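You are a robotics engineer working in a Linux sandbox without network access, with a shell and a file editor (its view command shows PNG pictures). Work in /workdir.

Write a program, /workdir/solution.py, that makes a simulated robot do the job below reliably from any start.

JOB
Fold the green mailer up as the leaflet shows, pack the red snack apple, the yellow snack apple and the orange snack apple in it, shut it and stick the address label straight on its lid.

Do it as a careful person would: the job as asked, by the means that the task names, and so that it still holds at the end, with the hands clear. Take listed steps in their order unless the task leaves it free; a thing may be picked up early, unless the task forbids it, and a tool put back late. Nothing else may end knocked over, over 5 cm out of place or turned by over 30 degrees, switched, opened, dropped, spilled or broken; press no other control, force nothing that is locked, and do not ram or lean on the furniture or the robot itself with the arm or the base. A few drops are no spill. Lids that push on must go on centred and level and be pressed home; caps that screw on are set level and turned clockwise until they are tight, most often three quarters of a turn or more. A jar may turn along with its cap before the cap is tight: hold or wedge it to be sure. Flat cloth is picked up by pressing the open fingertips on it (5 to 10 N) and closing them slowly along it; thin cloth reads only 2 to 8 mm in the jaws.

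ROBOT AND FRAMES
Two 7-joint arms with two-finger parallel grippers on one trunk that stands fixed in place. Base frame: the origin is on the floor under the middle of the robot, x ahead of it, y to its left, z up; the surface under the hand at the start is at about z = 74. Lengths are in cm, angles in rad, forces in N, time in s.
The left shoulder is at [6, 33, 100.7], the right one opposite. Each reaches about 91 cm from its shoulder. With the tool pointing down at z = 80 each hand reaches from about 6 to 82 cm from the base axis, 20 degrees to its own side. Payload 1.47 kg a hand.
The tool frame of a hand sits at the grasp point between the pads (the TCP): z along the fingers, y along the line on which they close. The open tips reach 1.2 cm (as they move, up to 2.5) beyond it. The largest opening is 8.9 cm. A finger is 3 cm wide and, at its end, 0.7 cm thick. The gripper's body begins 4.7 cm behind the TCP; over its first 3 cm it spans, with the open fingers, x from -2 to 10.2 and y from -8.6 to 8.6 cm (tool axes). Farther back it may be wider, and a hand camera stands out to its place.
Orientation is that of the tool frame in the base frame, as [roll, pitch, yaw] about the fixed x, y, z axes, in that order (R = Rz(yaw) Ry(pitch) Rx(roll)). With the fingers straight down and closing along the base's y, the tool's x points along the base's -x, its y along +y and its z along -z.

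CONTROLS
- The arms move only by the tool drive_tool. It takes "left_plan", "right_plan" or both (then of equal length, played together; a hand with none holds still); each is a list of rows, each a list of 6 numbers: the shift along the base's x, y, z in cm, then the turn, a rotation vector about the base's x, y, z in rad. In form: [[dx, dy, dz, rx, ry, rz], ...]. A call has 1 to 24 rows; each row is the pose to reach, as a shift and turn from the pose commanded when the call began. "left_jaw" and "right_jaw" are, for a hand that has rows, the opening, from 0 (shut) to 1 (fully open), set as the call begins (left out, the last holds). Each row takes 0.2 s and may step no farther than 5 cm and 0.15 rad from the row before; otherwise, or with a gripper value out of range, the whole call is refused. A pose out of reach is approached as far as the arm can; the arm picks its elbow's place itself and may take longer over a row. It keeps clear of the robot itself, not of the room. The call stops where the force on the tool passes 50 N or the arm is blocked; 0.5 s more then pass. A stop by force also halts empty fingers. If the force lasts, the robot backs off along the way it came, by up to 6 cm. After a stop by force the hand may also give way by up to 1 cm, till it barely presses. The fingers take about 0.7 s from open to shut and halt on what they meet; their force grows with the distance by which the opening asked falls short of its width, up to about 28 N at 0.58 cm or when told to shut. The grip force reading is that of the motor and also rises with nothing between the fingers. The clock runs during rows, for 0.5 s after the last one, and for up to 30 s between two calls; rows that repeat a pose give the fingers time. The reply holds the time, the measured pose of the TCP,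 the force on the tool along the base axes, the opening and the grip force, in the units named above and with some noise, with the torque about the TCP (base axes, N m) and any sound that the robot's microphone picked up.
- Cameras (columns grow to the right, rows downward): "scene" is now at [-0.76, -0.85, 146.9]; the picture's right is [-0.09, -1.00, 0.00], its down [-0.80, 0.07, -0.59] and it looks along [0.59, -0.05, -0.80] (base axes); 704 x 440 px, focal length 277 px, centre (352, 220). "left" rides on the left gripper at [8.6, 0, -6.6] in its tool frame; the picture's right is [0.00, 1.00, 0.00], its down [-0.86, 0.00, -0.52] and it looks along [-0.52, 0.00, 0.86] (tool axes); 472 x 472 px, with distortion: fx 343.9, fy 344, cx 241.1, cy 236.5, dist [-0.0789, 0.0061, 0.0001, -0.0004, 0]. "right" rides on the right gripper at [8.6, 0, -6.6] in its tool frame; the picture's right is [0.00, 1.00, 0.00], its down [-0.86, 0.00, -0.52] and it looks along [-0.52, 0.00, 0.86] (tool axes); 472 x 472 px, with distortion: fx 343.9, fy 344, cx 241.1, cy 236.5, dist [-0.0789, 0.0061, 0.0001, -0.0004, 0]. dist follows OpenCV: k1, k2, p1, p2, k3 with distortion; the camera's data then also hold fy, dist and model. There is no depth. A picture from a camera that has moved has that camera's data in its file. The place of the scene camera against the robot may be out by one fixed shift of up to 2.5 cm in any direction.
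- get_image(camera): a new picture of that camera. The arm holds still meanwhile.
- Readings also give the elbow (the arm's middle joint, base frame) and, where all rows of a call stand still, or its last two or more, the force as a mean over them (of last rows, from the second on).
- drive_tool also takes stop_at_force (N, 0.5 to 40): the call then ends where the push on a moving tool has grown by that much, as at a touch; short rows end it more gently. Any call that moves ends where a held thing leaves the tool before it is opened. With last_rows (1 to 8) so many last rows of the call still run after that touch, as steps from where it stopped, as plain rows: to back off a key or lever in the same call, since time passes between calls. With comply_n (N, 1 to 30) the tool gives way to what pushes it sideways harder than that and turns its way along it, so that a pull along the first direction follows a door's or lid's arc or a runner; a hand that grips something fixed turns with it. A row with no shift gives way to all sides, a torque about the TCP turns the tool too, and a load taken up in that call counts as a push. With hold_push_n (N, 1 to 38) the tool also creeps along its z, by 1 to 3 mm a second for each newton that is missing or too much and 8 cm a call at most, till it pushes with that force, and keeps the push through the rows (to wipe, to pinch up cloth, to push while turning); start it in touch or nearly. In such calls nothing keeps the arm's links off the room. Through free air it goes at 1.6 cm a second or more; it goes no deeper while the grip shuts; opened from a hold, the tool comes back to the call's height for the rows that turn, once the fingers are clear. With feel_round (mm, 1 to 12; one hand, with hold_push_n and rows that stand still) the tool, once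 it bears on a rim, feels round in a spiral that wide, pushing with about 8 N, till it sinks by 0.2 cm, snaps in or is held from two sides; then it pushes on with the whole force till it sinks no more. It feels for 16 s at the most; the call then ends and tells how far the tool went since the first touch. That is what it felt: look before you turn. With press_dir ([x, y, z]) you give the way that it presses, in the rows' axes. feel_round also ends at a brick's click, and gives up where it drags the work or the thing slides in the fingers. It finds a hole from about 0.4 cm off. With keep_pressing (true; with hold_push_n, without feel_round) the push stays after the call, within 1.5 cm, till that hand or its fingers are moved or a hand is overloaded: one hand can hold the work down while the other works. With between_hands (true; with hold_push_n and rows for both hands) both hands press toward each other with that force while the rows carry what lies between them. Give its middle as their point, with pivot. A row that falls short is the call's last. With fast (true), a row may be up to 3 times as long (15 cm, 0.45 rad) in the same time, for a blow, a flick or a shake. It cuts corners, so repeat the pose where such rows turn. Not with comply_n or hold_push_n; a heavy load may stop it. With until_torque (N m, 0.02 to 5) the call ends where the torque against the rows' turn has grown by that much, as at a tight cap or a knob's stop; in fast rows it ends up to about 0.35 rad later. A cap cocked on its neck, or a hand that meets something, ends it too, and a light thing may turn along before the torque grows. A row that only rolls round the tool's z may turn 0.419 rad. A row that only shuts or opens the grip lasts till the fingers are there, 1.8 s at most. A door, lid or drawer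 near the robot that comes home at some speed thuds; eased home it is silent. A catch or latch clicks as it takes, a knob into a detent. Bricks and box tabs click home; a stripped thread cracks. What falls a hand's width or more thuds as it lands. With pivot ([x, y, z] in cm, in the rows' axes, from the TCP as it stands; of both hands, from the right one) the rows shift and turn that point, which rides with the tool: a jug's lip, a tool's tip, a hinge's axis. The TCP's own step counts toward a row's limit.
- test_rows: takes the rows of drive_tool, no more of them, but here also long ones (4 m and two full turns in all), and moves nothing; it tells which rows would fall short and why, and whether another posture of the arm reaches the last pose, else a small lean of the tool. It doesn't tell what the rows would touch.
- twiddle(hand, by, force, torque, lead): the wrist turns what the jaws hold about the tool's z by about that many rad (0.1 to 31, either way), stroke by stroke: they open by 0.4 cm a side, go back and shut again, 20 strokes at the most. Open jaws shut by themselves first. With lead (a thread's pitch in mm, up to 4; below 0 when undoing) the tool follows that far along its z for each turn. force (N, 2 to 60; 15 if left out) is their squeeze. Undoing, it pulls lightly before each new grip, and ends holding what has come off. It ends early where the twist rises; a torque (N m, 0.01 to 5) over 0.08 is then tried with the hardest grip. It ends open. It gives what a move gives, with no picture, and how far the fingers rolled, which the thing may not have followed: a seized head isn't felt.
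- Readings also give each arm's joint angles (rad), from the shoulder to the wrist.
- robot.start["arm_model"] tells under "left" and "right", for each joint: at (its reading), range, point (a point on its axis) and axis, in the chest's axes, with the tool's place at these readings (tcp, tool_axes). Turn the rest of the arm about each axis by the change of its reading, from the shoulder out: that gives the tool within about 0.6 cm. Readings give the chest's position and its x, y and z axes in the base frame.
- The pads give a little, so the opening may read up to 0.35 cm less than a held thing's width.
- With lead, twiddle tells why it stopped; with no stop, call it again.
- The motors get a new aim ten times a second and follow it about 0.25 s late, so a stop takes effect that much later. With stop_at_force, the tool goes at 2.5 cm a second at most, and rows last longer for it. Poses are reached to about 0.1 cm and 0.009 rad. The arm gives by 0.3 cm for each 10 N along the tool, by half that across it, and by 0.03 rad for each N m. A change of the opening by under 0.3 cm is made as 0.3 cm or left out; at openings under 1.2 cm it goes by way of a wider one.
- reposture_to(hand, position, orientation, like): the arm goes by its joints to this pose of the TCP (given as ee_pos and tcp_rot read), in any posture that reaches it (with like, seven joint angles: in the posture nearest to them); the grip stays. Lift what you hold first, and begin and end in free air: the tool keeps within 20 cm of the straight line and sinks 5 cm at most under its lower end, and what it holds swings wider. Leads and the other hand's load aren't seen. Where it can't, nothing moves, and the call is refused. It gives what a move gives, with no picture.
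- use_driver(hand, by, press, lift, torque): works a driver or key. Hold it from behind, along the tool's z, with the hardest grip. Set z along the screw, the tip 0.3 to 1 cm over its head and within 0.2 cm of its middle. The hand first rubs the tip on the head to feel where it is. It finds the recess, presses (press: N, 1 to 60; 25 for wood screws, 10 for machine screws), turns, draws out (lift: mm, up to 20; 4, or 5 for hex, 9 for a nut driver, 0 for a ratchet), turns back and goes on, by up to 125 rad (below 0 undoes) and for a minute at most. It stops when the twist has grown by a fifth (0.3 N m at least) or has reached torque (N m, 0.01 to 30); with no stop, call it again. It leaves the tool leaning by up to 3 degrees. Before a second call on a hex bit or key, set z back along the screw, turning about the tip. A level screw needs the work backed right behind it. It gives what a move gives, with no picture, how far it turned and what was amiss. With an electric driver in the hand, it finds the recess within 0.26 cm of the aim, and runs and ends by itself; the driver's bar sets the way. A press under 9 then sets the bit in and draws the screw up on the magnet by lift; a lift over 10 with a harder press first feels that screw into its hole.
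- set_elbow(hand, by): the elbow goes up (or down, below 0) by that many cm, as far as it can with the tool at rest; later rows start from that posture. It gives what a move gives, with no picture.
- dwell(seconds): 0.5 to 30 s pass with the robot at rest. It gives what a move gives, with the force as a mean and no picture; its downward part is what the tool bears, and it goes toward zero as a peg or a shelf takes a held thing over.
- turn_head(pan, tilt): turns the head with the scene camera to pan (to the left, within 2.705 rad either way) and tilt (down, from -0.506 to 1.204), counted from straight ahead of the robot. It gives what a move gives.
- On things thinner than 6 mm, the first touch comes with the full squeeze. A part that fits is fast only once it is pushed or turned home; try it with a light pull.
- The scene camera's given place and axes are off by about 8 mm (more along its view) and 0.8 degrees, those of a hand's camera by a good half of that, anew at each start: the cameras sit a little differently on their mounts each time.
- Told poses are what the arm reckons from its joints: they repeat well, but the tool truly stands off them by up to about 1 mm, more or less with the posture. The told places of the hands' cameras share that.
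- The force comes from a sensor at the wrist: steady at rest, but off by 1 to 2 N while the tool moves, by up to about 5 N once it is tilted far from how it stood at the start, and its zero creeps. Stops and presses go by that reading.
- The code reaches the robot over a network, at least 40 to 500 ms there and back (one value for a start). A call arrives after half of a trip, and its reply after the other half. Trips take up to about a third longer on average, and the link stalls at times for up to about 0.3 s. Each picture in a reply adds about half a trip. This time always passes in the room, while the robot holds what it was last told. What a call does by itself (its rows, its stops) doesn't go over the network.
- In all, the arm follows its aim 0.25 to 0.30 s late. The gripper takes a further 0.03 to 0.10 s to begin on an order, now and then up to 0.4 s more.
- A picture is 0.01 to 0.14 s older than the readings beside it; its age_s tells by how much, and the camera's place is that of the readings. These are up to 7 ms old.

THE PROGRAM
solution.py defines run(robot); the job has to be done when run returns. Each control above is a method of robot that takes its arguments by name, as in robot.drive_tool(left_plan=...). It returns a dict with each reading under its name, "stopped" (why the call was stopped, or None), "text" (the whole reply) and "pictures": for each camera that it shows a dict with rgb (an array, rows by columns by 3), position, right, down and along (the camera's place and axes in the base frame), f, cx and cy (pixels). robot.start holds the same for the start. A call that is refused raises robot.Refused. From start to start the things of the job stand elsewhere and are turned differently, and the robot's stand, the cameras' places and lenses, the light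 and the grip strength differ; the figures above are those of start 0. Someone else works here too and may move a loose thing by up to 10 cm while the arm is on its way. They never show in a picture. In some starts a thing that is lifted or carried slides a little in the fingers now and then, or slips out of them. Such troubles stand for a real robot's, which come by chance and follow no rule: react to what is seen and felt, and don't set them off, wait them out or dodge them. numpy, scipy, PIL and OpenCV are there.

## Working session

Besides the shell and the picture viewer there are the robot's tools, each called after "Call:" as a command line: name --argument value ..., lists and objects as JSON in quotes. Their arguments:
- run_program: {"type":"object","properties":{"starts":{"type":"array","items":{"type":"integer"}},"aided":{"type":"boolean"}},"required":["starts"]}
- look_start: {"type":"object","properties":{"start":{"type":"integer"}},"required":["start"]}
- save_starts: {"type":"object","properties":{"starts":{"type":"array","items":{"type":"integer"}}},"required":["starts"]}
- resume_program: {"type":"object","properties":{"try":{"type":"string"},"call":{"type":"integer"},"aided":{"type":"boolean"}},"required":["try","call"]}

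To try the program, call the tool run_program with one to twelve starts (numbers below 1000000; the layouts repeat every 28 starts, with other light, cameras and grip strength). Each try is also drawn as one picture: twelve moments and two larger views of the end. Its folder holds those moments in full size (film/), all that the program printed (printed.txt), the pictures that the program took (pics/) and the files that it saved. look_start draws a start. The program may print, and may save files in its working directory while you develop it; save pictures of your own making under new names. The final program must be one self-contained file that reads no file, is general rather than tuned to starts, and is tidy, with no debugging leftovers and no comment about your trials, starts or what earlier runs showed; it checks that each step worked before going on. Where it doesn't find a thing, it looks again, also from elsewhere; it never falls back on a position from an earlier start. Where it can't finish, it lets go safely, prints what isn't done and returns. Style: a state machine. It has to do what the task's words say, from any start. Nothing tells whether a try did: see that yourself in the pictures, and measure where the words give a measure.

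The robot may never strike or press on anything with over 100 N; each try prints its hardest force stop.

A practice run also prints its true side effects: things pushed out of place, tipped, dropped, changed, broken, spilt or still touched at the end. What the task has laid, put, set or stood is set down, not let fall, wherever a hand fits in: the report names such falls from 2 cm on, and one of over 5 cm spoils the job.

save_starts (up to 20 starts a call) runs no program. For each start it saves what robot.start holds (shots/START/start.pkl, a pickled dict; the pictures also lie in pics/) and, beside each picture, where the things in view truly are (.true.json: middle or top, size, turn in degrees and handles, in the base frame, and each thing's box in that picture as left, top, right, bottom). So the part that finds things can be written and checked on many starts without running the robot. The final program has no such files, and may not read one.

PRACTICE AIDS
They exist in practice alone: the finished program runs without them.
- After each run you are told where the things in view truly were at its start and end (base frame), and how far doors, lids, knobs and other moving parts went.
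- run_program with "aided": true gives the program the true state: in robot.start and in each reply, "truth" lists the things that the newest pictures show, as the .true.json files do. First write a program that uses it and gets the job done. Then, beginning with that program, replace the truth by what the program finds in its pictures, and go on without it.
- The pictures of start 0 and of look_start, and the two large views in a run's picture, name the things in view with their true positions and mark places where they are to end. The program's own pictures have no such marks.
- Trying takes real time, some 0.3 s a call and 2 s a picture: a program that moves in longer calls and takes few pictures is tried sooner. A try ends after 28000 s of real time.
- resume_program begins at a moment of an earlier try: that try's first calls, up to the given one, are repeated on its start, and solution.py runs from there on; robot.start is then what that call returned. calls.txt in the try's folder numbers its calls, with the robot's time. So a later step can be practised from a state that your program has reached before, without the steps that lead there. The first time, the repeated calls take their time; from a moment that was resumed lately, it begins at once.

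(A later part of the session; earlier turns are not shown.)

```bash
cd /workdir; cat src/e_job.py | tail -n +331
```

```text
        helper = self.bot.other(hand)
        if not self.look(hand, 'front').near(station, 2.5, 6):
            self.hold(hand, station)
            self.let_go()
            self.look(hand, 'front')
        if self.angle('front') < 40:
            pin_base(helper, self.eyes.box, 2.5)
            blank = self.eyes.track([hand])
            self.eyes.foresee({'front': 52}, {'front': 20}, loose=['front'])
            raise_front_wall(hand, blank)
            poise_at_front_wall(hand, blank)
            self.eyes.track([hand])
            self.expect('front', 40, 110)
        for force in (27, 31, 35):
            if self.angle('front') < 88.5:
                blank = self.eyes.box
                self.eyes.foresee(FRONT_UP, {'front': 70}, loose=['front', 'back'])
                pin_base(helper, blank, 4.3)
                poise_at_front_wall(hand, blank)
                fold_front_wall(hand, helper, blank, force)
                self.look(hand)
        self.expect('front', 84, 110)

    def ears(self, hand):
        box = self.ready(f'{hand.name} ears')
        done, ears = ears_in(hand.side), [('front ear', hand.side), ('back ear', hand.side)]
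        self.eyes.foresee(done, {**done, ears[0]: -41}, {**done, ears[1]: 0}, loose=['front'])
        fold_ears(hand, box, self.hold_at[1])
        self.look(hand)
        for ear in ears:
            self.expect(ear, 80, 105)

    def curl(self, hand):
        return self.angle(('top', hand.side)) + self.angle(('inner', hand.side))

    def stand_front_wall(self, hand):
        """A front wall that leans out lifts its ears into the side flap's way."""
        for angle in (86, 88):
            if self.angle('front') < 84.5:
                self.eyes.foresee({'front': angle}, loose=['front'])
                nudge_front_wall(hand, self.eyes.box, angle)
                self.look(hand)

    def flap(self, hand):
        """Raises a side flap and curls it over the ears."""
        side = hand.side
        if self.curl(hand) < 35:
            self.ready(f'{hand.name} flap', 'front')
            self.stand_front_wall(hand)
            box, hold_at = self.eyes.box, self.hold_at
            self.eyes.foresee({**raised(side), 'back': 88, 'lid': 3}, {**flap(side, 30, 0, 0), 'back': 88, 'lid': 3},
                              loose=[('outer', side), ('inner', side)])
            self.hold_at = (hold_at[0], 89, 2)
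            raise_side(hand, self.holder, box, *hold_at)
            self.look(hand)
        if self.curl(hand) < 35:
            raise Trouble('the side flap is not curled')

    def latch(self, hand):
        """Latches the side flap inside the box, where its tabs click into the floor."""
        side, clicks = hand.side, self.bot.clicks
        if self.angle(('outer', side)) < 80:
            self.ready(f'{hand.name} latch', 'front', ('outer', side), ('inner', side))
            self.stand_front_wall(hand)
            hold_at, self.hold_at = self.hold_at, (self.hold_at[0], 89, 2)
            stand_back_wall(self.holder, *hold_at)
            self.eyes.state.update(back=88, lid=3)
            box = self.eyes.track([hand])
            self.eyes.foresee(latched(side), sprung(side), loose=['front'])
            latch_side(hand, box, self.curl(hand) > 78)
            box = self.look(hand)
            for _ in range(2):
                if self.angle(('outer', side)) > 80:
                    self.eyes.foresee({}, sprung(side))
                    seat_side(hand, box)
                    box = self.look(hand)
                if self.bot.clicks > clicks:
                    break
        self.expect(('outer', side), 85, 95)

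    # The states that pack the box and shut it.

    def place(self):
        """Sets the box where it is to be packed, and sees that both sides hold by themselves."""
        self.ready('pack')
        self.stand_aside(self.left)
        self.eyes.foresee({}, sprung(1), sprung(-1), loose=['back'])
        self.look(self.right)
        for arm in self.bot.arms:
            self.expect(('outer', arm.side), 85, 95, f'{arm.name} latch')

    def pack(self):
        """Counts the apples in the box, and puts the next one, red before yellow before orange, where there is room."""
        self.stand_aside(self.left)
        box = self.approach(functools.partial(look_inside, self.right), [self.right])
        packed = [box.local((*apple, 0))[:2] for apple in spot_apples(self.eyes.views[1], self.eyes.state)
                  if self.inside(apple)]
        self.packed = len(packed)
        if self.packed >= 3:
            self.apples = []
            return None
        self.stand_aside()
        view = self.check_table('pack')
        apples = sorted(self.apples, key=functools.partial(yellowness, view, self.eyes.state), reverse=self.packed > 0)
        slot = max(SLOTS, key=lambda slot: min([4.5] + [norm(apple - slot[:2]) for apple in packed]))
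        arm = self.pick(apples, slot_pose(box, slot).R, slot[2])
        box = self.approach(lambda box: arm.travel(over_slot(box, slot)), [])
        set_apple_down(self.check_load(), slot_pose(box, slot), 7.5, 0.7)
        self.load = None
        arm.move(over_slot(box, slot))
        return 'pack'

    def wing(self, hand, box):
        hinge = 'wing', hand.side
        self.eyes.foresee({hinge: 95}, {hinge: 45})
        fold_wing(hand, box)
        self.look(hand)
        self.expect(hinge, 80, 110)

    def right_wing(self):
        self.wing(self.right, self.ready('close'))

    def hold_wing(self):
        """Hands the mailer over to the right hand, which holds the lid together with its wing."""
        if self.holder is not self.right:
            grip_wing(self.right, self.look(self.right))
            if self.holder:
                self.let_go()
            self.holder, self.hold_at = self.right, None
            self.eyes.state['wing', 1] = 172
        if not 0.4 < self.right.gap < 1.2:
            self.let_go()
            raise Trouble('the wing is not between the fingers')
        return self.look(self.left)

    def left_wing(self):
        self.wing(self.left, self.hold_wing())

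    def tuck(self):
        box = self.hold_wing()
        self.eyes.foresee(TUCK_CREASED, {'tuck': 30}, loose=['tuck'])
        fold_tuck(self.left, box)
        self.look(self.left)
        self.expect('tuck', 40, 80)

    def crease(self):
        if self.angle('lid') < 15 or self.holder:
            box = self.hold_wing()
            self.eyes.state['wing', 1] = LID_CREASED['wing', 1]
            self.eyes.foresee(LID_CREASED, loose=['lid'])
            self.holder = None
            crease_lid(self.right, box)
            self.look(self.right)
        self.expect('lid', 15, 60)
        if self.angle('lid') < 38 and self.angle(('wing', 1)) > 100:
            self.eyes.state['wing', 1] = 95
            square_wing(self.left, self.eyes.box)

    def shut(self):
        if self.angle('lid') < 86:
            lookout(self.left, self.eyes.box)
            box = self.look(self.right)
            self.eyes.foresee(SHUT, AJAR, loose=['lid'])
            shut_lid(self.right, self.left, box)
            self.look(self.right)
        self.expect('lid', 86, 105)
        return 'smooth' if self.labelled else None

    # The states that label it.

    def fit_label(self, label, views):
        state, count = LABEL.fit({**self.eyes.state, **label}, {'x': 1, 'y': 1, 'yaw': 4}, views, 'dark')
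        if count < 12:
            raise Trouble('the label does not look as expected')
        return frame_of(state)

    def peel(self):
        self.stand_aside()
        views = [self.eyes.view('scene')]
        label = spot_label(views[0], self.eyes.state)
        if not label:
            raise Trouble('the label is not on its feeder')
        self.room.feeder = frame_of(label)
        if pose := viewpoint(self.left, self.room, self.room.feeder.point(0, 0, FEEDER_TOP), 230, 17):
            self.left.travel(pose, gap=OPEN)
            views.append(self.eyes.view('left'))
        feeder = self.room.feeder = self.fit_label(label, views)
        pinch = self.plan.pinches(self.eyes.box)[0]
        poise_at_label(self.left, feeder, pinch)
        if not self.fit_label(placed({}, feeder), [self.eyes.view('scene'), self.eyes.view('left')]).near(feeder, 1, 5):
            raise Trouble('the feeder has been moved')
        peel_label(self.left, feeder, pinch)
        self.pinch = pinch

    def hanging_label(self, spot):
        """Looks at the label as it hangs over the lid. Tells how it sits in the fingers and bends, or None."""
        root = ORIGIN.carried(label_grip(Frame(0, 0, 0), self.pinch, 0), self.left.pose)
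        views = [self.eyes.view('scene'), self.eyes.view('left')]
        for heading in (25, 100):
            if pose := viewpoint(self.right, self.room, spot.point(0, 0, LID_TOP + 4), heading, 18):
                self.right.travel(pose, gap=0)
                views.append(self.eyes.view('right'))
        spreads = {'x': 0.5, 'y': 0.5, 'yaw': 6, 'droop': 6, 'sag': 5, 'curl': 2}
        guess = {**self.eyes.state, **HANGING, 'root': root}
        state, count = LABEL.fit(guess, spreads, views, 'card', (24, 14, 8, 4, 3))
        return {key: state[key] for key in HANGING} if count >= 20 else None

    def stick(self):
        if self.labelled:
            return
        spot = label_spot(self.look(self.right))
        hover_label(self.left, spot, self.pinch)
        held = self.hanging_label(spot)
        if not held and self.left.gap < 0.015:
            self.pinch = None
            raise Trouble('the label is not in the fingers', 'peel')
        if not label_spot(self.eyes.track([self.right])).near(spot, 1, 4):
            raise Trouble('the mailer has been moved')
        pinch, self.pinch, self.labelled = self.pinch, None, True
        lay_label(self.left, self.right, spot, pinch, held or HANGING)

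    def smooth(self):
        """Presses the label down all over, and looks at the finished mailer."""
        self.stand_aside(self.left)
        self.eyes.foresee({}, AJAR, loose=['lid'])
        spot = label_spot(self.look(self.right))
        self.expect('lid', 78, 105, 'shut')
        smooth_label(self.right, spot)
        look_inside(self.right, self.eyes.box)
        spot = label_spot(self.eyes.track([self.right]))
        state, count = LABEL.fit(placed({**self.eyes.state, 'root': ORIGIN + (LID_TOP - FEEDER_TOP) * UP}, spot),
                                 {'x': 1, 'y': 1, 'yaw': 5}, self.eyes.views, 'card')
        self.stand_aside()
        if count < 15:
            raise Trouble('the label is not seen on the lid')
        if not frame_of(state).near(spot, 1.5, 4):
            print('The label is not quite straight or not quite in its place.')


def run(robot):
    Job(robot).run()
```

```bash
cd /workdir; cat src/d_plan.py
```

```text
# ---------------------------------------------------------------- planning
# The shapes are the angles at which the hinges come to rest after each piece of work.

BACK_UP = {'back': 54}
FRONT_UP = {'front': 92, ('front ear', 1): -41, ('front ear', -1): -41}
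TUCK_CREASED = {'tuck': 57}
LID_CREASED = {'lid': 28, ('wing', 1): 103}
AJAR = {'lid': 48, 'tuck': 60}
SHUT = {'back': 90, 'lid': 92, 'tuck': 88}
PIVOT = vec(0, 7, 0)
FLAT = MAILER.surface({'x': 0, 'y': 0, 'yaw': 0}) - TABLE * UP
MARGIN = 1.0


def ears_in(side):
    return {('front ear', side): 92, ('back ear', side): 95, 'front': 82}


def flap(side, outer, top, inner):
    return {('outer', side): outer, ('top', side): top, ('inner', side): inner}


def raised(side):
    return flap(side, 50, 52, 7)


def sprung(side):
    return flap(side, 51, 44, 58)


def latched(side):
    return {**flap(side, 90, 85, 95), 'back': 88, 'front': 88}


def aside(arm):
    """Out of the way of the work and of the head's view."""
    return Pose((37, -38 * arm.side, 115), axes(-UP, X))


def apart(first, second):
    return cKDTree(first).query(second)[0].min()


def viewpoint(arm, room, target, heading, height):
    """A pose from which the hand's camera looks down at a target from about that side, or None."""
    for drop, turn in itertools.product((0, 4, 8), (0, 20, -20, 40, -40)):
        side = vec(cos(heading + turn), sin(heading + turn), 0) * vec(1, -arm.side, 0)
        pose = Pose(target + (height - drop) * (UP + 0.6 * side) - 4.6 * side, axes(-UP, side))
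        if room.clearance(hand_points(pose, OPEN)) > 5 and arm.kinematics.follows([pose]):
            return pose
    return None


class Understudy:
    """Stands in for an arm while work is rehearsed, and notes where the hand would go."""

    force = np.zeros(3)

    def __init__(self, arm):
        self.side, self.shoulder, self.kinematics = arm.side, arm.shoulder, arm.kinematics
        self.aim, self.gap, self.ways, self.points = None, 0.0, [], []

    def travel(self, goal, *via, gap=None):
        self.aim = goal
        self.ways.append([])
        self.move(goal, gap=gap)

    def move(self, *way, gap=None, **options):
        self.grip(gap)
        for pose in way:
            self.points += [hand_points(step, self.gap) for step in self.aim.steps_to(pose, 2, 0.2)]
            self.ways[-1].append(pose)
            self.aim = pose

    def grip(self, gap):
        self.gap = self.gap if gap is None else gap

    def press(self, pose, force):
        self.move(pose)

    def bear(self, force):
        pass

    def raise_elbow(self):
        pass


class Rehearsal:
    """The room and the reach that a piece of work takes, wherever the mailer lies."""

    def __init__(self, work, hand, other, shape):
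        self.hand, self.arms, box = hand, [Understudy(hand), Understudy(other)], Frame(0, 0, 0)
        work(*self.arms, box)
        self.mailer = box.local(MAILER.surface(placed(shape, box)))
        points = box.local(np.concatenate([points for arm in self.arms for points in arm.points]))
        self.points = np.r_[self.mailer, np.unique((points * 1.5).round(), axis=0) / 1.5]

    def footprint(self, box):
        return self.points @ box.R.T + box.origin

    def within_reach(self, box, spare):
        shift = vec(box.x, box.y, 0)
        return all(arm.kinematics.follows([pose.turned(TABLE * UP, box.R) + shift for pose in way], spare)
                   for arm in self.arms for way in arm.ways)


def holding(work, back, hand_over=False):
    """The work of one hand, together with the other one's hold on the lid, which it may take over afterward."""
    def both(hand, holder, box):
        for arm in (holder, hand) if hand_over else (holder,):
            poise_at_lid(arm, box, back, 0)
            grip_lid(arm, box, back, 0)
        work(hand, holder, box)
    return both


def back_wall_work(hand, helper, blank):
    poise_at_tuck(hand, helper, blank)
    get_under_tuck(hand, helper, blank, 4.8)
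    sweep_back_wall(hand, helper, blank)


def front_wall_work(hand, helper, blank):
    pin_base(helper, blank, 2.5)
    raise_front_wall(hand, blank)
    poise_at_front_wall(hand, blank)
    fold_front_wall(hand, helper, blank, 26)
    holder = hand if hand.side < 0 else helper
    poise_at_lid(holder, blank, BACK_UP['back'], 0)
    grip_lid(holder, blank, BACK_UP['back'], 0)


def ear_work(hand, holder, box):
    fold_ears(hand, box, BACK_UP['back'])


def flap_work(hand, holder, box):
    nudge_front_wall(hand, box, 86)
    raise_side(hand, holder, box, box, 60, 0)


def latch_work(hand, holder, box):
    latch_side(hand, box, False)


def side_work(hand, holder, box):
    flap_work(hand, holder, box)
    latch_work(hand, holder, box)


def packing_work(hand, holder, box):
    for slot in SLOTS:
        hand.travel(over_slot(box, slot), gap=OPEN)
        hand.move(slot_pose(box, slot))


def closing_work(hand, other, box):
    fold_wing(hand, box)
    grip_wing(hand, box)
    fold_wing(other, box)
    fold_tuck(other, box)
    crease_lid(hand, box)
    square_wing(other, box)
    shut_lid(hand, other, box)


def sticking_work(hand, helper, box, pinch):
    hover_label(hand, label_spot(box), pinch)
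    lay_label(hand, helper, label_spot(box), pinch, HANGING)
    smooth_label(helper, label_spot(box))


def label_work(pinch):
    def work(hand, other, box):
        closing_work(hand, other, box)
        for turn in (-3, 3):
            sticking_work(other, hand, Frame(box.x, box.y, box.yaw + turn), pinch)
    return work


class Plan:
    """Where the mailer is to lie for each stage, so that the arms reach it and touch nothing else."""

    def __init__(self, bot, room):
        self.bot, self.room, self.stations, self.hands, self.zones = bot, room, {}, {}, {'slide': None}
        self.lay_out('slide', None)

    def lay_out(self, stage, box):
        """Plans the stages from this one on, for a mailer that lies there now."""
        left, right = self.bot.arms
        self.done = list(itertools.takewhile(lambda name: name != stage, self.zones))
        self.last, self.shape = box, {}
        self.add('back wall', self.edge_places(), (back_wall_work, right, 0), (back_wall_work, left, 6))
        self.shape.update(BACK_UP)
        self.add('front wall', self.edge_places(), (front_wall_work, left, 0), (front_wall_work, right, 3))
        self.shape.update(FRONT_UP)
        for hand in (right, left):
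            self.add(f'{hand.name} ears', self.work_places(hand), (holding(ear_work, 54, hand is right), hand, 0))
            self.shape.update(ears_in(hand.side))
        for hand in (left, right):
            self.add(f'{hand.name} flap', self.work_places(hand), (holding(side_work, self.shape['back']), hand, 0),
                     (holding(flap_work, self.shape['back']), hand, 12))
            self.shape.update(raised(hand.side), back=88)
            self.add(f'{hand.name} latch', self.work_places(hand), (holding(latch_work, 88, hand is left), hand, 0))
            self.shape.update(latched(hand.side))
        self.add('pack', self.work_places(right), (holding(packing_work, 88), right, 0))
        self.add('close', self.work_places(None, -100), *[
            (holding(label_work(pinch), 88), right, 4 * rank) for rank, pinch in enumerate(self.pinches()[:3])])

    def edge_places(self):
        """Places with the front wall beyond the table's edge, each with how ill it suits."""
        return [(Frame(self.room.edge(y) + inset, y, -90), 0.3 * abs(y) + 2 * abs(inset - 8))
                for y in range(-34, 9, 2) for inset in (8, 7, 6, 5)]

    def work_places(self, hand, best_yaw=-90):
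        middle = -4.5 + 4.5 * hand.side if hand else -5
        nearest = self.room.edge(0) + 7.5
        return [(Frame(x, y, yaw), 0.6 * abs(x - 48) + 0.2 * abs(y - middle) + 0.4 * abs(yaw - best_yaw))
                for x in sorted({max(x, nearest) for x in (39, 42, 45, 48, 51, 54)})
                for y in range(-40, 11, 2) for yaw in (-90, -100, -80, -110, -70)]

    def add(self, stage, places, *ways):
        """Picks the best place, and the best of the ways to do a stage: its work, its hand and a handicap."""
        if stage in self.done:
            return
        choices = []
        for work, hand, handicap in ways:
            rehearsal = Rehearsal(work, hand, self.bot.other(hand), self.shape)
            for box, cost in places:
                room = self.room.clearance(rehearsal.footprint(box))
                if room >= MARGIN:
                    shift = 0 if self.last is None or box.near(self.last, 0.1, 0.1) else 3
                    choices += [(handicap + cost + shift + 2 * max(0, 2.5 - room) + strain, rehearsal, box, spare)
                                for strain, spare in ((0, 0.13), (5, 0.05))]
        for _, rehearsal, box, spare in sorted(choices, key=lambda choice: choice[0]):
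            way = [frame.point(0, 0, 0) + rehearsal.mailer @ frame.R.T for frame in blend(self.last or box, box)]
            if self.room.clearance(np.concatenate(way)) >= MARGIN / 2 and rehearsal.within_reach(box, spare):
                self.stations[stage], self.hands[stage], self.last = box, rehearsal.hand, box
                self.zones[stage] = low_part(np.concatenate([rehearsal.footprint(box), *way]))
                return
        raise Trouble(f'there is no room for the {stage}')

    def pinches(self, box=None):
        """The ways to pinch the label that the left arm reaches at the feeder and over the box, the easiest first."""
        def strain(pinch):
            hand, helper = Understudy(self.bot.left), Understudy(self.bot.right)
            poise_at_label(hand, self.room.feeder, pinch)
            peel_label(hand, self.room.feeder, pinch)
            if box:
                sticking_work(hand, helper, box, pinch)
            return leading(not all(hand.kinematics.follows(way, spare) for way in hand.ways)
                           for spare in (0.15, 0.09, 0.03))

        strains = {pinch: strain(pinch) for pinch in PINCHES}
        if min(strains.values()) == 3:
            raise Trouble('the label is out of reach')
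        return sorted((pinch for pinch in PINCHES if strains[pinch] < 3), key=strains.get)

    def slide(self, blank):
        """Finds strokes that bring the flat blank to the table's edge."""
        enough = min(MARGIN, self.room.clearance(swept([blank])) - 0.3)
        for way in self.ways_to_edge(blank, enough):
            if self.room.clearance(swept(way)) >= enough and (strokes := self.strokes_along(way)):
                hands = [hand_points(in_notch(finger, frame, 1), 0)
                         for fingers, frames in strokes for finger in fingers for frame in frames]
                self.zones['slide'] = low_part(np.concatenate([swept(way), *hands]))
                return strokes
        raise Trouble('there is no room to turn the blank')

    def ways_to_edge(self, blank, enough):
        """Straight ways, ways with a turn in a free place, and at last winding ones."""
        goal, edge = self.stations['back wall'], self.room.edge(0)
        turn = signed(goal.yaw - blank.yaw)
        ends = [Frame(goal.x, goal.y, blank.yaw + way) for way in (turn, turn - math.copysign(360, turn))
                if abs(way) < 250]
        places = list(itertools.product(np.arange(edge + 8, edge + 33, 3), range(-30, 13, 3)))
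        yield from sorted([blend(blank, end) for end in ends] + [
            blend(blank, around(*place, blank.yaw), around(*place, end.yaw), end)
            for end in ends for place in places], key=len)
        for turn, end in itertools.product((3, 1.5, 4.5, 2), ends):
            yield from self.winding_way(blank, end, enough, vec(0.84, 0.84, turn))

    def winding_way(self, blank, end, enough, step):
        """Searches step by step, in x, y and yaw, for a way out of a tight spot."""
        first, last = (vec(*frame.point(*PIVOT)[:2], frame.yaw) for frame in (blank, end))
        queue, seen = [(0, 0, (0, 0, 0), [])], set()
        while queue and len(seen) < 20000:
            _, cost, cell, way = heapq.heappop(queue)
            way = way + [around(*(first + step * cell))]
            if (room := self.room.clearance(swept(way[-1:]))) < enough:
                continue
            if np.abs((last - first) / step - cell).max() < 1:
                yield way + [end]
                return
            for move in itertools.product((-1, 0, 1), repeat=3):
                if (ahead := tuple(np.add(cell, move))) not in seen:
                    seen.add(ahead)
                    spent = cost + norm(move) + 0.5 * max(0, 3 - room)
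                    heapq.heappush(queue, (spent + 2 * norm((last - first) / step - ahead), spent, ahead, way))

    def strokes_along(self, way):
        """Splits a way into stretches, each with a pair of fingers that can steer the blank along it."""
        strokes = []
        while len(way) > 1:
            lasts = functools.cache(functools.partial(self.steers, way))
            pairs = [[Finger(arm, *notch, camera * notch[1]) for arm, notch, camera in zip(arms, cage, cameras)]
                     for cage in CAGES for arms in itertools.permutations(self.bot.arms)
                     for cameras in itertools.product((1, -1), repeat=2)]
            count, fingers = 0, None
            for pair in pairs:
                if count < len(way) and min(map(lasts, pair)) > count:
                    clear = leading(hands_apart(pair, frame) for frame in way[:min(map(lasts, pair))])
                    count, fingers = max((count, fingers), (clear, pair), key=lambda choice: choice[0])
            if count < min(4, len(way)):
                return None
            strokes.append((fingers, way[:count]))
            way = way[count - 1:]
        return strokes

    def steers(self, way, finger):
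        """For how many frames of a way a finger can stay in its notch. Once off the table, it has to stay off."""
        inside = np.array([in_notch(finger, frame).p[0] for frame in way]) - self.room.edge(0)
        least = np.minimum.accumulate(inside)
        clear = leading(min(self.room.clearance(hand_points(in_notch(finger, frame, out), 0)) for out in (0, 1))
                        >= MARGIN / 2 for frame in way[:leading((least > -0.5) | (inside < least + 0.3))])
        return clear and finger.arm.kinematics.passes([in_notch(finger, frame, 0.8, 8) for frame in way[:clear]])

    def free_stages(self, apple, stage):
        """For how many stages from this one on an apple is out of the way."""
        stages = list(self.zones)
        return leading(self.zones[name].query(apple)[0] > APPLE + 1.5 for name in stages[stages.index(stage):])

    def parking_places(self, apple, others, stage):
        """Free places on the table, first those that are near and stay out of the way the longest."""
        places, shoulder = [], self.bot.right.shoulder[:2]
        for x, y in itertools.product(np.arange(5, 50, 2), np.arange(5, 110, 2)):
            place = vec(self.room.edge(apple[1]) + x, self.room.right + y)
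            reach, stages = norm(place - shoulder), self.free_stages(place, stage)
            if (stages and 28 < reach < 70 and all(norm(place - other) > 8 for other in others)
                    and self.room.clearance(vec(*place, TABLE + APPLE)[None]) > 6):
                crowded = max(0, 7 - min(x, y)) + max(0, reach - 60) + max(0, 7 - self.zones[stage].query(place)[0])
                places.append((norm(place - apple) + 4 * crowded - 30 * stages, place))
        return [place for _, place in sorted(places, key=lambda choice: choice[0])]


def low_part(points):
    """What would meet an apple on the table, seen from above."""
    return cKDTree(points[points[:, 2] < TABLE + 2 * APPLE + 1.5, :2])


def swept(way):
    return np.concatenate([FLAT @ frame.R.T + frame.origin for frame in way])


def around(x, y, yaw):
    """The blank's frame with the middle of the sheet at a point."""
    return Frame(*Frame(x, y, yaw).point(*-PIVOT)[:2], yaw)


def blend(*frames):
    """Small steps through these frames, turning about the middle of the sheet."""
    way = [frames[0]]
    for start, end in zip(frames, frames[1:]):
        first, last = (vec(*frame.point(*PIVOT)[:2], frame.yaw) for frame in (start, end))
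        count = math.ceil(max(norm((last - first)[:2]) / 1.2, abs(last[2] - first[2]) / 3) - 1e-6)
        way += [around(*step) for step in np.linspace(first, last, count + 1)[1:]]
    return way


def hands_apart(fingers, blank):
    """Whether the hands, and the arms seen from above, keep clear of each other."""
    poses = [in_notch(finger, blank) for finger in fingers]
    arms = [np.linspace(finger.arm.shoulder, pose.p, 15)[:, :2] for finger, pose in zip(fingers, poses)]
    return apart(*arms) > 17 and apart(*(hand_points(pose, 0) for pose in poses)) > 8
```

```bash
cd /workdir; cat src/c_moves.py
```

```text
# ---------------------------------------------------------------- the moves
# They are written for the right hand in the mailer's frame, and mirrored for the left.

FRONT_HINGE, BACK_HINGE, LID_HINGE = vec(0, -5.9, 0.15), vec(0, 5.9, 0.15), vec(0, 5.9, 7.03)
WALL, LID = 6.88, 11.49


def ray(degrees, end=1):
    """The direction of the back wall, or of the front wall (end -1), raised by that angle."""
    return vec(0, end * cos(degrees), sin(degrees))


def lid_axes(opening):
    """The directions along the lid from its hinge and out of its top."""
    return ray(opening, -1), ray(opening + 90, -1)


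def lookout(hand, box):
    """Beside the box and above it, with the camera on it."""
    hand.travel(box.side(hand.side).tip((18, -3, 17), -UP, X), gap=0)


def look_inside(hand, box):
    hand.travel(box.side(hand.side).tip((3, -4.5, 17), -UP, X), gap=0)


# The flat blank slides between two shut fingers set into opposite notches of its outline.

NOTCHES = {'wing': (vec(12.9, 13.2), vec(2.4, 0.6)),
           'tuck': (vec(10.3, 25.05), vec(1.3, 1.0)),
           'flap': (vec(17.1, -6.75), vec(1.3, -1.3))}
CAGES = [(('wing', 1), ('wing', -1)), (('tuck', 1), ('flap', -1)), (('tuck', -1), ('flap', 1))]
Finger = collections.namedtuple('Finger', 'arm notch side camera')


def in_notch(finger, blank, out=0.0, height=0.0):
    F, (seat, way_out) = blank.side(finger.side), NOTCHES[finger.notch]
    away = (F.point(*seat, 0) - finger.arm.shoulder)[:2]
    lean = np.clip((norm(away) - 68) / 0.42, 0, 14) * (finger.notch == 'wing') * (unit(away) @ F.R[:2, 1] > 0.7)
    return F.tip((*(seat + out * way_out), height + 0.05 + 0.7 * sin(lean)), (0, sin(lean), -cos(lean)),
                 finger.camera * X)


def together(bot, fingers, way, step=3.0, **options):
    """Moves both fingers through a list of (blank, out, height)."""
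    return bot.play({finger.arm: finger.arm.line(*[in_notch(finger, *place) for place in way], step=step)
                     for finger in fingers}, **options)


def poise_at_notches(bot, fingers, blank):
    bot.travel({finger.arm: finger.arm.free_route(in_notch(finger, blank, 0.8, 9), gap=0) for finger in fingers}, 0)


def steer_blank(bot, fingers, way):
    together(bot, fingers, [(way[0], 0.8, 2)])
    if together(bot, fingers, [(way[0], 0.8, 0.15)], step=0.4, stop_at_force=8):
        raise Trouble('a finger met something beside the blank')
    together(bot, fingers, [(way[0], 0.7, -0.4), (way[0], 0, -0.4)], step=0.4)
    together(bot, fingers, [(frame, 0, -0.4) for frame in way[1:]], step=5)
    together(bot, fingers, [(way[-1], 0.2, -0.1), (way[-1], 0.8, 0.1)], step=0.7)
    together(bot, fingers, [(way[-1], 0.8, 9)])


# The back wall: tipping the blank over the table's edge lifts its far end for a finger to get under.

def under_tuck(F, angle, gap, x=6.0, radius=22.0):
    tilt, lean = np.interp(angle, (6, 30, 80, 120), (25, 0, 0, -30)), np.interp(angle, (20, 85), (-15, 25))
    along, normal = ray(min(angle, 100)), ray(min(angle, 100) + 90)
    fingers = (-X * cos(lean) - along * sin(lean)) * cos(tilt) - normal * sin(tilt)
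    point = BACK_HINGE + x * X + (radius + (x - 6) * sin(lean)) * ray(angle) - 0.15 * normal
    return F.tip(point, fingers, along, gap, -normal)


def poise_at_tuck(hand, helper, blank):
    F = blank.side(hand.side)
    hand.travel(under_tuck(F, 6, OPEN, 14) + 12 * UP, gap=OPEN)
    helper.travel(F.tip((-7, -13.3, 8), -UP, -Y), gap=0)


def get_under_tuck(hand, helper, blank, overhang):
    F = blank.side(hand.side)
    hand.move(under_tuck(F, 6, OPEN, 14))
    helper.move(F.tip((-7, -13.3, 0.6), -UP, -Y))
    helper.move(F.tip((-7, -13.3, 0.3 - (overhang - 0.8) * sin(15.5)), -UP, -Y), step=0.3)
    hand.move(under_tuck(F, 6, OPEN))
    helper.move(F.tip((-7, -13.3, 1.5), -UP, -Y), step=0.5)
    helper.move(F.tip((-7, -13.3, 4), -UP, -Y))


def sweep_back_wall(hand, helper, blank):
    F = blank.side(hand.side)
    pin = F.touch((-8, -3, 0.3), UP, (0, 0.6, -0.79), -Y)
    helper.travel(pin + 3 * UP)
    helper.press(pin, 17)
    hand.move(*[under_tuck(F, angle, OPEN) for angle in range(10, 41, 5)])
    hand.move(*[under_tuck(F, angle, 5) for angle in range(45, 130, 4)], gap=5)
    hand.move(*[under_tuck(F, angle, 5) for angle in range(124, 60, -7)], under_tuck(F, 58, 5, 13, 25),
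              under_tuck(F, 62, 5, 20, 25))
    helper.move(pin + 3 * UP, pin + F.along(-4, 0, 10))


# The front wall overhangs the table's edge. It is folded nearly flat, as it springs back by half.

def pin_base(helper, blank, y):
    F = blank.side(helper.side)
    pin = F.touch((0, y, 0.3), UP, (-0.8, 0, -1), X)
    if helper.aim and norm(helper.aim.p - pin.p) < 5:
        helper.move(helper.aim + 1.5 * UP)
    else:
        helper.travel(pin + 9 * UP, F.point(16, 2, 20), gap=0)
    helper.press(pin, 19)


def on_front_wall(angle):
    return FRONT_HINGE + 3.2 * X + 5.4 * ray(angle, -1) + 0.15 * ray(angle - 90, -1)


def raise_front_wall(hand, blank):
    F, fingers = blank.side(hand.side), vec(0, sin(18), -cos(18))

    def ramp(*point):
        return F.tip(vec(*point) - 1.5 * axes(fingers, Y)[:, 0], fingers, Y)

    hand.travel(ramp(3.2, -13.5, 9), gap=0)
    hand.raise_elbow()
    hand.move(ramp(3.2, -13.5, -3), ramp(3.2, -12.55, -3))
    hand.move(ramp(3.2, -11.4, 0.6), ramp(3.2, -10, 3), *[ramp(*on_front_wall(angle)) for angle in range(55, 110, 6)],
              step=0.7)
    hand.move(*[ramp(*on_front_wall(angle)) for angle in (95, 75, 55)], ramp(3.2, -12.5, 6.5), step=1.5)


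def over_front_wall(F, angle):
    return F.touch(on_front_wall(angle) - 0.7 * Y, UP, (-0.55, 0, -1), X)


def poise_at_front_wall(hand, blank):
    hand.travel(over_front_wall(blank.side(hand.side), 50) + blank.along(0, -3.5, 4), gap=0)


def fold_front_wall(hand, helper, blank, force):
    F = blank.side(hand.side)
    over, idle = functools.partial(over_front_wall, F), hand.force[2]
    hand.move(over(50) + F.along(0, -3, 0), *[over(angle) for angle in (*range(50, 171, 5), 173)], step=1)
    hand.bear(idle + force)
    hand.move(*[over(angle) for angle in range(166, 59, -10)], over(55) + F.along(0, -1, 6), step=1.5)
    helper.move(helper.aim + 3 * UP, helper.aim + F.along(-6, -2, 12), helper.aim + F.along(-16, -5, 16))


# From now on one hand holds the mailer by a corner of its lid while the other works.

def lid_grip(hand, box, back, lid):
    along = ray(back + lid)
    return box.side(hand.side).tip(BACK_HINGE + WALL * ray(back) + 7 * X + 9.9 * along,
                                   -X * sin(72) - along * cos(72), along)


def poise_at_lid(hand, box, back, lid):
    hand.travel(lid_grip(hand, box, back, lid).back(11) + 2 * UP, gap=7)


def grip_lid(hand, box, back, lid):
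    grip = lid_grip(hand, box, back, lid)
    hand.move(grip.back(7), grip)
    hand.grip(0)


def leave_lid(hand):
    hand.grip(4)
    hand.move(hand.aim.back(9), hand.aim.back(13) + 3 * UP)


def stand_back_wall(holder, box, back, lid):
    """Brings the back wall upright, presses the base down and keeps the lid out of the side flap's way."""
    idle = holder.force[2]
    holder.move(*[lid_grip(holder, box, back + share * (89 - back), lid + share * (8 - lid))
                  for share in np.linspace(0, 1, 7)[1:]], step=1.5)
    holder.bear(idle + 10)
    hinge = box.point(*(BACK_HINGE + WALL * ray(89)))
    holder.move(holder.aim.turned(hinge, rot(box.along(1, 0, 0), -6)), turn=0.04)


def low(F, *point):
    """The shut fingers reaching in from the side."""
    return F.tip(point, (-sin(53), 0.12, -cos(53)), -Y)


def on_flap(F, hinge, along, outward, fingers, off):
    """The side of the shut fingertips against the outer face of a panel."""
    R = axes(fingers, -Y)
    half = 1.5 * abs(R[:, 0] @ outward) + 0.7 * abs(R[:, 1] @ outward)
    return F.tip(hinge + along + (0.15 + half + off) * outward, fingers, -Y)


def on_ear(F, end, wall, ear, off=0.0):
    normal = ray(wall + 90, end)
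    rise = np.interp(ear, (0, 45), (3.2, 3.8)) if end > 0 else 2.0
    skew = 0.0 if end > 0 else np.interp(ear, (40, 130), (0, -0.15))
    return on_flap(F, vec(10, 5.9 * end, 0.15) + rise * ray(wall, end), 3.8 * (X * cos(ear) + normal * sin(ear)),
                   X * sin(ear) - normal * cos(ear), vec(-sin(53), skew, -cos(53)), off)


def flatten(hand, pose_at, squeeze):
    """Folds an ear or a wing flat against its panel, so that it springs back to a right angle."""
    hand.move(*[pose_at(angle) for angle in (*range(0, 166, 15), 177)], step=1.4)
    hand.move(pose_at(180, -squeeze), step=0.4, stop_at_force=5)
    hand.move(*[pose_at(angle) for angle in (165, 140, 115, 90, 70)])


def fold_ears(hand, box, back):
    F = box.side(hand.side)
    hand.travel(low(F, 17, -13, 12), gap=0)
    hand.move(low(F, 13, -12.8, 2.2), low(F, 13.2, -9, 2.2))
    flatten(hand, functools.partial(on_ear, F, -1, 90), 0.6)
    hand.move(low(F, 18, -1, 6), low(F, 18.5, 11.5, 4.5), low(F, 13.6, 11.2, 1.4))
    flatten(hand, functools.partial(on_ear, F, 1, back), 0.3)
    hand.move(low(F, 19, 2, 8), low(F, 20, -2, 14))


def nudge_front_wall(hand, box, angle):
    F = box.side(hand.side)
    hand.travel(low(F, 14, -11, 12), gap=0)
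    hand.move(low(F, 7, -10.5, 5.5))
    hand.move(low(F, 7, -7.55 - 5.35 * sin(90 - angle), 5.5), step=0.6)
    hand.move(low(F, 7, -10.5, 5.5), low(F, 15, -11, 14))


def raise_side(hand, holder, box, station, back, lid):
    """Gets under the side flap while the holder lifts the box, and curls it over the ears."""
    F, grip = box.side(hand.side), lid_grip(holder, station, back, lid)
    hand.travel(low(F, 26.5, 0, 11), gap=0)
    holder.move(grip + 4.3 * UP, step=1.5)
    hand.move(low(F, 26.5, 0, 1), low(F, 23.6, 0, 1))
    if holder.move(grip, step=0.5, stop_at_force=9):
        holder.grip(1.5)
        holder.move(grip)
        holder.grip(0)
    stand_back_wall(holder, station, back, lid)
    arc = [(10.75 + radius * cos(angle), 0.15 + radius * sin(angle)) for radius, angle in (
        (12.9, 15), (12.8, 27), (12.4, 38), (12, 50), (12, 62), (12, 74), (12, 83), (12, 88.5))]
    hand.move(*[low(F, x, -1, z) for x, z in arc + [(10, 12.2), (8.3, 11.6), (6.5, 9.9), (5.7, 8.3)]], step=1.4)
    hand.move(low(F, 5.7, -1, 6.3), step=1, stop_at_force=15)
    hand.move(low(F, 6.5, -1.5, 11), low(F, 11, -1.5, 15), low(F, 18, -1.5, 17))


def latch_side(hand, box, sprung_back):
    """Rolls the side flap down inside the box with one finger and squeezes the double wall home.
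    A flap that has sprung back lies like a roof over the ears; then the outer finger leads and sets it upright."""
    F = box.side(hand.side)

    def straddle(x, z, gap, tilt=0):
        return F.tip((x, tilt / 12 - 1, z), (-sin(tilt), 0, -cos(tilt)), (-sin(1.6 * tilt), -cos(1.6 * tilt), 0),
                     gap, -X)

    if sprung_back:
        hand.travel(straddle(11, 16, 7.5, 18), gap=7.5)
        hand.move(straddle(10.2, 10.5, 7.5, 18))
        strokes = [(7.5, [straddle(x, z, 7.5, 18) for x, z in ((9.85, 7.4), (8, 7.3), (6, 6.7))]),
                   (5.8, [straddle(5.8, 6.4, 5.8, 9), straddle(5.5, 5.3, 5.8)])]
    else:
        hand.travel(straddle(18, 17, 6.5), gap=6.5)
        hand.move(straddle(16, 10.5, 6.5), straddle(12, 9.8, 6.5))
        strokes = [(6.5, [straddle(x, z, 6.5) for x, z in ((9.2, 9.4), (7.2, 8.2), (6.1, 6.4), (6, 5.3))])]
    strokes += [(gap, [straddle(10.7 - gap, z, gap)]) for gap, z in ((5.5, 4.4), (4.7, 3.4), (4.0, 2.2), (3.8, 0.9))]
    for gap, poses in strokes:
        if hand.move(*poses, gap=gap, step=0.7, stop_at_force=20):
            hand.move(hand.aim + 10 * UP, gap=6.5)
            raise Trouble('the side flap does not roll in')
    for gap in (3.0, 2.3, 1.6):
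        hand.move(straddle(10.6 - gap, 0.95, gap), gap=gap)
    hand.move(straddle(10, 1.0, 0), gap=0)
    hand.move(straddle(10, 0.65, 0), step=0.2)
    hand.grip(4)
    hand.move(hand.aim + 10 * UP, hand.aim + F.along(8, -3, 16))


def seat_side(hand, box):
    """Presses on top of the double wall, so that its tabs go into their slots."""
    F = box.side(hand.side)
    hand.travel(F.tip((9.4, -1, 11), -UP, -Y), gap=0)
    hand.move(F.tip((9.4, -1, 8), -UP, -Y))
    hand.move(F.tip((9.4, -1, 6.4), -UP, -Y), step=0.2, stop_at_force=14)
    hand.move(F.tip((9.4, -1, 10), -UP, -Y), F.tip((16, -2, 16), -UP, -Y))


# The apples.

SLOTS = [(-4.4, 2.0, 0.0), (3.8, 2.0, 0.0), (-0.3, -1.9, 0.6)]


def around_apple(centre, R, off=0.0):
    return Pose(centre + R[:, 2] * (0.9 - tip_reach(2 * APPLE)) + off * R[:, 0], R)


def apple_grips(arm, apple, tool, off=0.0, leans=(0, 10, 20, 30)):
    """Poses round an apple on the table, with the tool's tilt kept as far as may be."""
    centre = vec(*apple, TABLE + APPLE)
    away = centre - arm.shoulder
    twist = math.degrees(math.atan2(-away[1], -away[0]) - math.atan2(tool[1, 0], tool[0, 0]))
    for lean, heading in itertools.product(leans, (*range(60, 301, 30), 30, 330)):
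        yield around_apple(centre, rot(np.cross(away, UP), lean) @ rot(UP, twist - arm.side * heading) @ tool, off)


def take_apple(hand, grip):
    hand.move(grip.back(6))
    if hand.move(grip, step=0.5, stop_at_force=7):
        raise Trouble('a finger came down on the apple')
    hand.grip(0)
    hand.move(grip + 1.5 * UP, grip + 11 * UP)


def set_apple_down(hand, put, start, play):
    """Lowers the apple till it stands, and opens the jaws by that much play."""
    hand.move(put.back(start))
    hand.move(put.back(1), put + -0.3 * UP, step=0.4, stop_at_force=4)
    if hand.pose.p[2] > put.p[2] + 2:
        hand.move(put.back(9))
        raise Trouble('something is under the apple')
    hand.grip(min(OPEN, hand.gap + play))
    hand.move(put.back(7.5))


def slot_pose(box, slot):
    x, y, off = slot
    R = axes(box.along(0.05 * x, 0.17 if y > 0 else 0.06, -1), box.along(0, -1, 0))
    return around_apple(box.point(x, y, APPLE + 0.3), R, off)


def over_slot(box, slot):
    return Pose(box.point(slot[0], -5, 14), slot_pose(box, slot).R)


# The lid: its wings, its tuck flap and its own hinge are creased first.

def on_wing(F, angle, off=0.0):
    fingers = vec(-sin(60), np.interp(angle, (40, 130), (0, 0.15)), -cos(60))
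    along = np.interp(angle, (0, 90, 180), (4.8, 4.0, 4.8)) * vec(cos(angle), -sin(angle), 0)
    return on_flap(F, LID_HINGE + vec(9.2, 0, 5.8), along, vec(sin(angle), cos(angle), 0), fingers, off)


def fold_wing(hand, box):
    F = box.side(hand.side)
    hand.travel(on_wing(F, 0, 2) + F.along(6, 0, 3), gap=0)
    hand.move(on_wing(F, 0, 2), on_wing(F, 0, 0.5))
    flatten(hand, functools.partial(on_wing, F), 0.3)
    hand.move(on_wing(F, 70) + F.along(5, 0, 2))


def wing_grip(F, opening, x=6.2, gap=0.6, behind=0.0):
    along, normal = lid_axes(opening)
    return F.tip(LID_HINGE + x * X + 8 * along + (0.15 + behind) * normal, -X * sin(80) - along * cos(80), -along,
                 gap, normal)


def grip_wing(hand, box):
    """Pinches the folded wing flat against the upright lid."""
    F = box.side(hand.side)
    hand.travel(wing_grip(F, 90, 15, 5.4, 0.8) + 2 * UP, gap=5.4)
    hand.move(wing_grip(F, 90, 11, 5.4, 0.8), wing_grip(F, 90, 6.2, 5.4, 0.8), step=1.3)
    for gap in (4.2, 3.0, 1.8):
        hand.move(wing_grip(F, 90, 6.2, gap, 0.3), gap=gap)
    hand.move(wing_grip(F, 90), gap=0)


def fold_tuck(hand, box):
    F = box.side(hand.side)

    def on_tuck(angle, off=0.0):
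        along, normal = lid_axes(90 - angle)
        point = LID_HINGE + vec(3.5, 0, LID) + np.interp(angle, (0, 60), (5.0, 4.6)) * along + (0.15 + off) * normal
        return F.touch(point, normal, (-sin(45), -0.1, -cos(45)), Y)

    hand.travel(on_tuck(0, 2) + F.along(3, 0, 5), F.point(17, 3, 27))
    hand.move(on_tuck(0, 2), on_tuck(0, 0.5))
    hand.move(*[on_tuck(angle) for angle in (*range(0, 91, 15), 103, 115)], step=1.4)
    hand.move(*[on_tuck(angle) for angle in (90, 65, 40)], on_tuck(40) + F.along(12, 0, 4))


def crease_lid(hand, box):
    F = box.side(hand.side)
    hand.move(*[wing_grip(F, opening) for opening in (*range(80, 29, -10), 40, 50, 60)], step=1.2)
    for gap in (1.8, 3.0, 4.0):
        hand.move(wing_grip(F, 60, 6.2, gap, 0.4), gap=gap)
    hand.move(wing_grip(F, 60, 14, 4.0, 0.4), wing_grip(F, 60, 18, 4.0, 0.4) + 5 * UP, step=2)


def square_wing(hand, box):
    """The pinched wing stays bent inward. The other hand reaches under the lid and eases it out again."""
    def at(x):
        return box.side(-hand.side).tip((x, -2.4, 11.2), (0, sin(46), -cos(46)), -Y)

    hand.travel(at(5).back(10), gap=0)
    hand.move(at(5.5))
    hand.move(at(7.4), step=0.5)
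    hand.move(at(5.5), at(5).back(10), at(-6).back(10))


def shut_lid(hand, helper, box):
    """One finger bears on the lid and the other steers the tuck flap in, while the helper backs the box."""
    F, gap = box.side(hand.side), 7.0

    def backstop(off):
        return box.side(helper.side).touch((1, 6.15 + off, 5.4), Y, (-0.8, -0.35, -0.5), Y)

    def on_tuck(opening, tuck, radius):
        along, normal = lid_axes(opening - tuck)
        return LID_HINGE + LID * lid_axes(opening)[0] + radius * along + 0.15 * normal

    def cap(opening, tuck, sink=0.0):
        far, near = [(on_tuck(opening, tuck, radius) + gap * Y - LID_HINGE) @ lid_axes(opening)[1] - 0.15
                     for radius in (5.6, 4.6)]
        radius = min(4.6, 5.6 + far / (near - far)) if tuck > 80 else 4.6
        return F.tip(on_tuck(opening, tuck, radius) + X - sink * UP, -UP, X, gap, -Y)

    def thumb(opening, sink):
        return F.tip(LID_HINGE + X + 4.6 * lid_axes(opening)[0] + (0.17 - sink) * UP, -UP, X, 8.5, Y)

    helper.travel(backstop(4) + F.along(-5, 0, 9), gap=0)
    helper.move(backstop(2), backstop(0))
    hand.travel(cap(62, 50) + 5 * UP, F.point(16, -2, 24), gap=gap)
    hand.move(cap(62, 50), cap(55, 62), cap(47, 70), cap(42, 82), cap(41, 94), cap(41, 105), cap(38, 114, 0.1),
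              step=1.2)
    hand.move(cap(32, 113, 0.3), cap(25, 109, 0.5), cap(19, 105, 0.6), step=0.7)
    hand.move(thumb(17, 0.5), gap=8.5, step=0.3)
    hand.move(thumb(9, 0.5), thumb(2, 0.5), step=0.3)
    hand.move(hand.aim + 2.5 * UP, F.tip((1, -3.8, 10.5), -UP, X, 8.5, Y))
    hand.move(F.tip((1, -3.8, 6.3), -UP, X, 8.5, Y), step=0.3, stop_at_force=8)
    hand.move(hand.aim + 4 * UP, hand.aim + F.along(6, 0, 10))
    helper.move(backstop(3) + F.along(-3, 0, 8), backstop(3) + F.along(-12, -3, 12))


# The label is peeled off by a front corner and rolled onto the lid from its far edge.

LID_TOP = 7.2
HANGING = {'x': 0, 'y': 0, 'yaw': 0, 'droop': -19, 'sag': -11, 'curl': -3}
Pinch = collections.namedtuple('Pinch', 'heading camera')
PINCHES = [Pinch(55, 1), Pinch(65, 1), Pinch(45, 1), Pinch(55, -1), Pinch(45, -1), Pinch(35, 1)]


def label_grip(label, pinch, bend=30):
    along = ray(-bend)
    point = vec(-2.7, -1.7, FEEDER_TOP) - (1.3 + 1.5 * sin(pinch.heading)) * along
    return label.tip(point, X * sin(pinch.heading) + along * cos(pinch.heading),
                     pinch.camera * (X * cos(pinch.heading) - along * sin(pinch.heading)))


def eased(hand, pose):
    """A pose in free air, shifted a little so that the arm is less stretched or less folded up."""
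    away = (pose.back(28).p - hand.shoulder) * vec(1, 1, 0)
    return pose + unit(away) * np.interp(norm(away), (20, 60), (4, -3))


def poise_at_label(hand, label, pinch):
    hand.travel(eased(hand, label_grip(label, pinch) + label.along(-2, -6, 8)), gap=4.4)


def peel_label(hand, label, pinch):
    grip = label_grip(label, pinch)
    hand.move(grip + label.along(-1.5, -3.5, 2.5), grip + label.along(0, -3, 1.2))
    hand.move(grip, step=1)
    hand.grip(0)
    if all(hand.move(grip + label.along(1.5, 1, 2.5), step=0.35, stop_at_force=20) for _ in range(3)):
        raise Trouble('the label does not come off')
    hand.move(grip + label.along(1.5, 0.5, 6), eased(hand, grip + label.along(2, 0, 13)))


def label_spot(box):
    return Frame(*box.point(1.8, 0.15, 0)[:2], box.yaw)


def rolled_out(spot, pinch, held, share):
    """The hand's pose with the label's far corner in its place: the label hangs at share 0 and lies at share 1."""
    def far_corner(state):
        R, shift = LABEL.frames(state)[-1]
        return Pose(R @ vec(5, 5, 0) + shift, R)

    up = far_corner(held).R.T @ ray(100)
    tilt = rot(np.cross(up, UP), (1 - share) * math.degrees(math.acos(up[2])))
    shape = {**held, **{hinge: (1 - share) * held[hinge] for hinge in ('droop', 'sag', 'curl')}}
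    shape['droop'] += 36 * share
    shape['sag'] += 8 * share
    return label_grip(Frame(0, 0, 0), pinch, 0).carried(
        far_corner(shape), Pose(spot.point(5, 5, LID_TOP - 0.2 + 0.4 * share), spot.R @ tilt))


def hover_label(hand, spot, pinch):
    hover = rolled_out(spot, pinch, HANGING, 0) + spot.along(-1, -1.5, 3.2)
    hand.travel(hover + 6 * UP)
    hand.move(hover)


def on_label(spot, x, y, height, lean=0):
    return spot.tip((x, y, LID_TOP + height), (-sin(lean), 0, -cos(lean)), X)


def dab(hand, spot, x, y):
    hand.move(on_label(spot, x, y, 0.7), step=2)
    hand.move(on_label(spot, x, y, -1), step=0.25, stop_at_force=3)
    hand.move(hand.aim + 0.9 * UP)


def lay_label(hand, helper, spot, pinch, held):
    """Rolls the label on. The helper holds it down while the fingers, which stick to it, draw off."""
    way = [rolled_out(spot, pinch, held, share) for share in np.linspace(0, 1, 9)]
    hand.move(way[0] + 2.5 * UP, *3 * [way[0] + 1.2 * UP], step=1)
    hand.move(*way, step=0.4, turn=0.04)
    helper.travel(on_label(spot, 3.3, 3.3, 5), gap=0)
    for x, y in ((3.3, 3.3), (0.3, 3.3), (3.3, 0.3)):
        dab(helper, spot, x, y)
    helper.move(on_label(spot, 1.9, 1.2, 1.2, 8))
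    helper.press(on_label(spot, 1.9, 1.2, 0.2, 8), 7)
    hand.grip(1.6)
    hand.move(hand.aim + spot.along(-2, -2.5, 1.2), step=0.8)
    hand.move(hand.aim + spot.along(-10, -3, 12))
    helper.move(helper.aim + 3 * UP, helper.aim + spot.along(6, 0, 9))


def smooth_label(hand, spot):
    hand.travel(on_label(spot, 3.3, 3.3, 2.5), gap=0)
    for x, y in ((1, 1), (0, 1), (-1, 1), (-1, 0), (0, 0), (1, 0), (1, -1), (0, -1), (-1, -1)):
        dab(hand, spot, 3.3 * x, 3.3 * y)
    hand.move(hand.aim + 3 * UP, hand.aim + spot.along(10, 0, 14))
```

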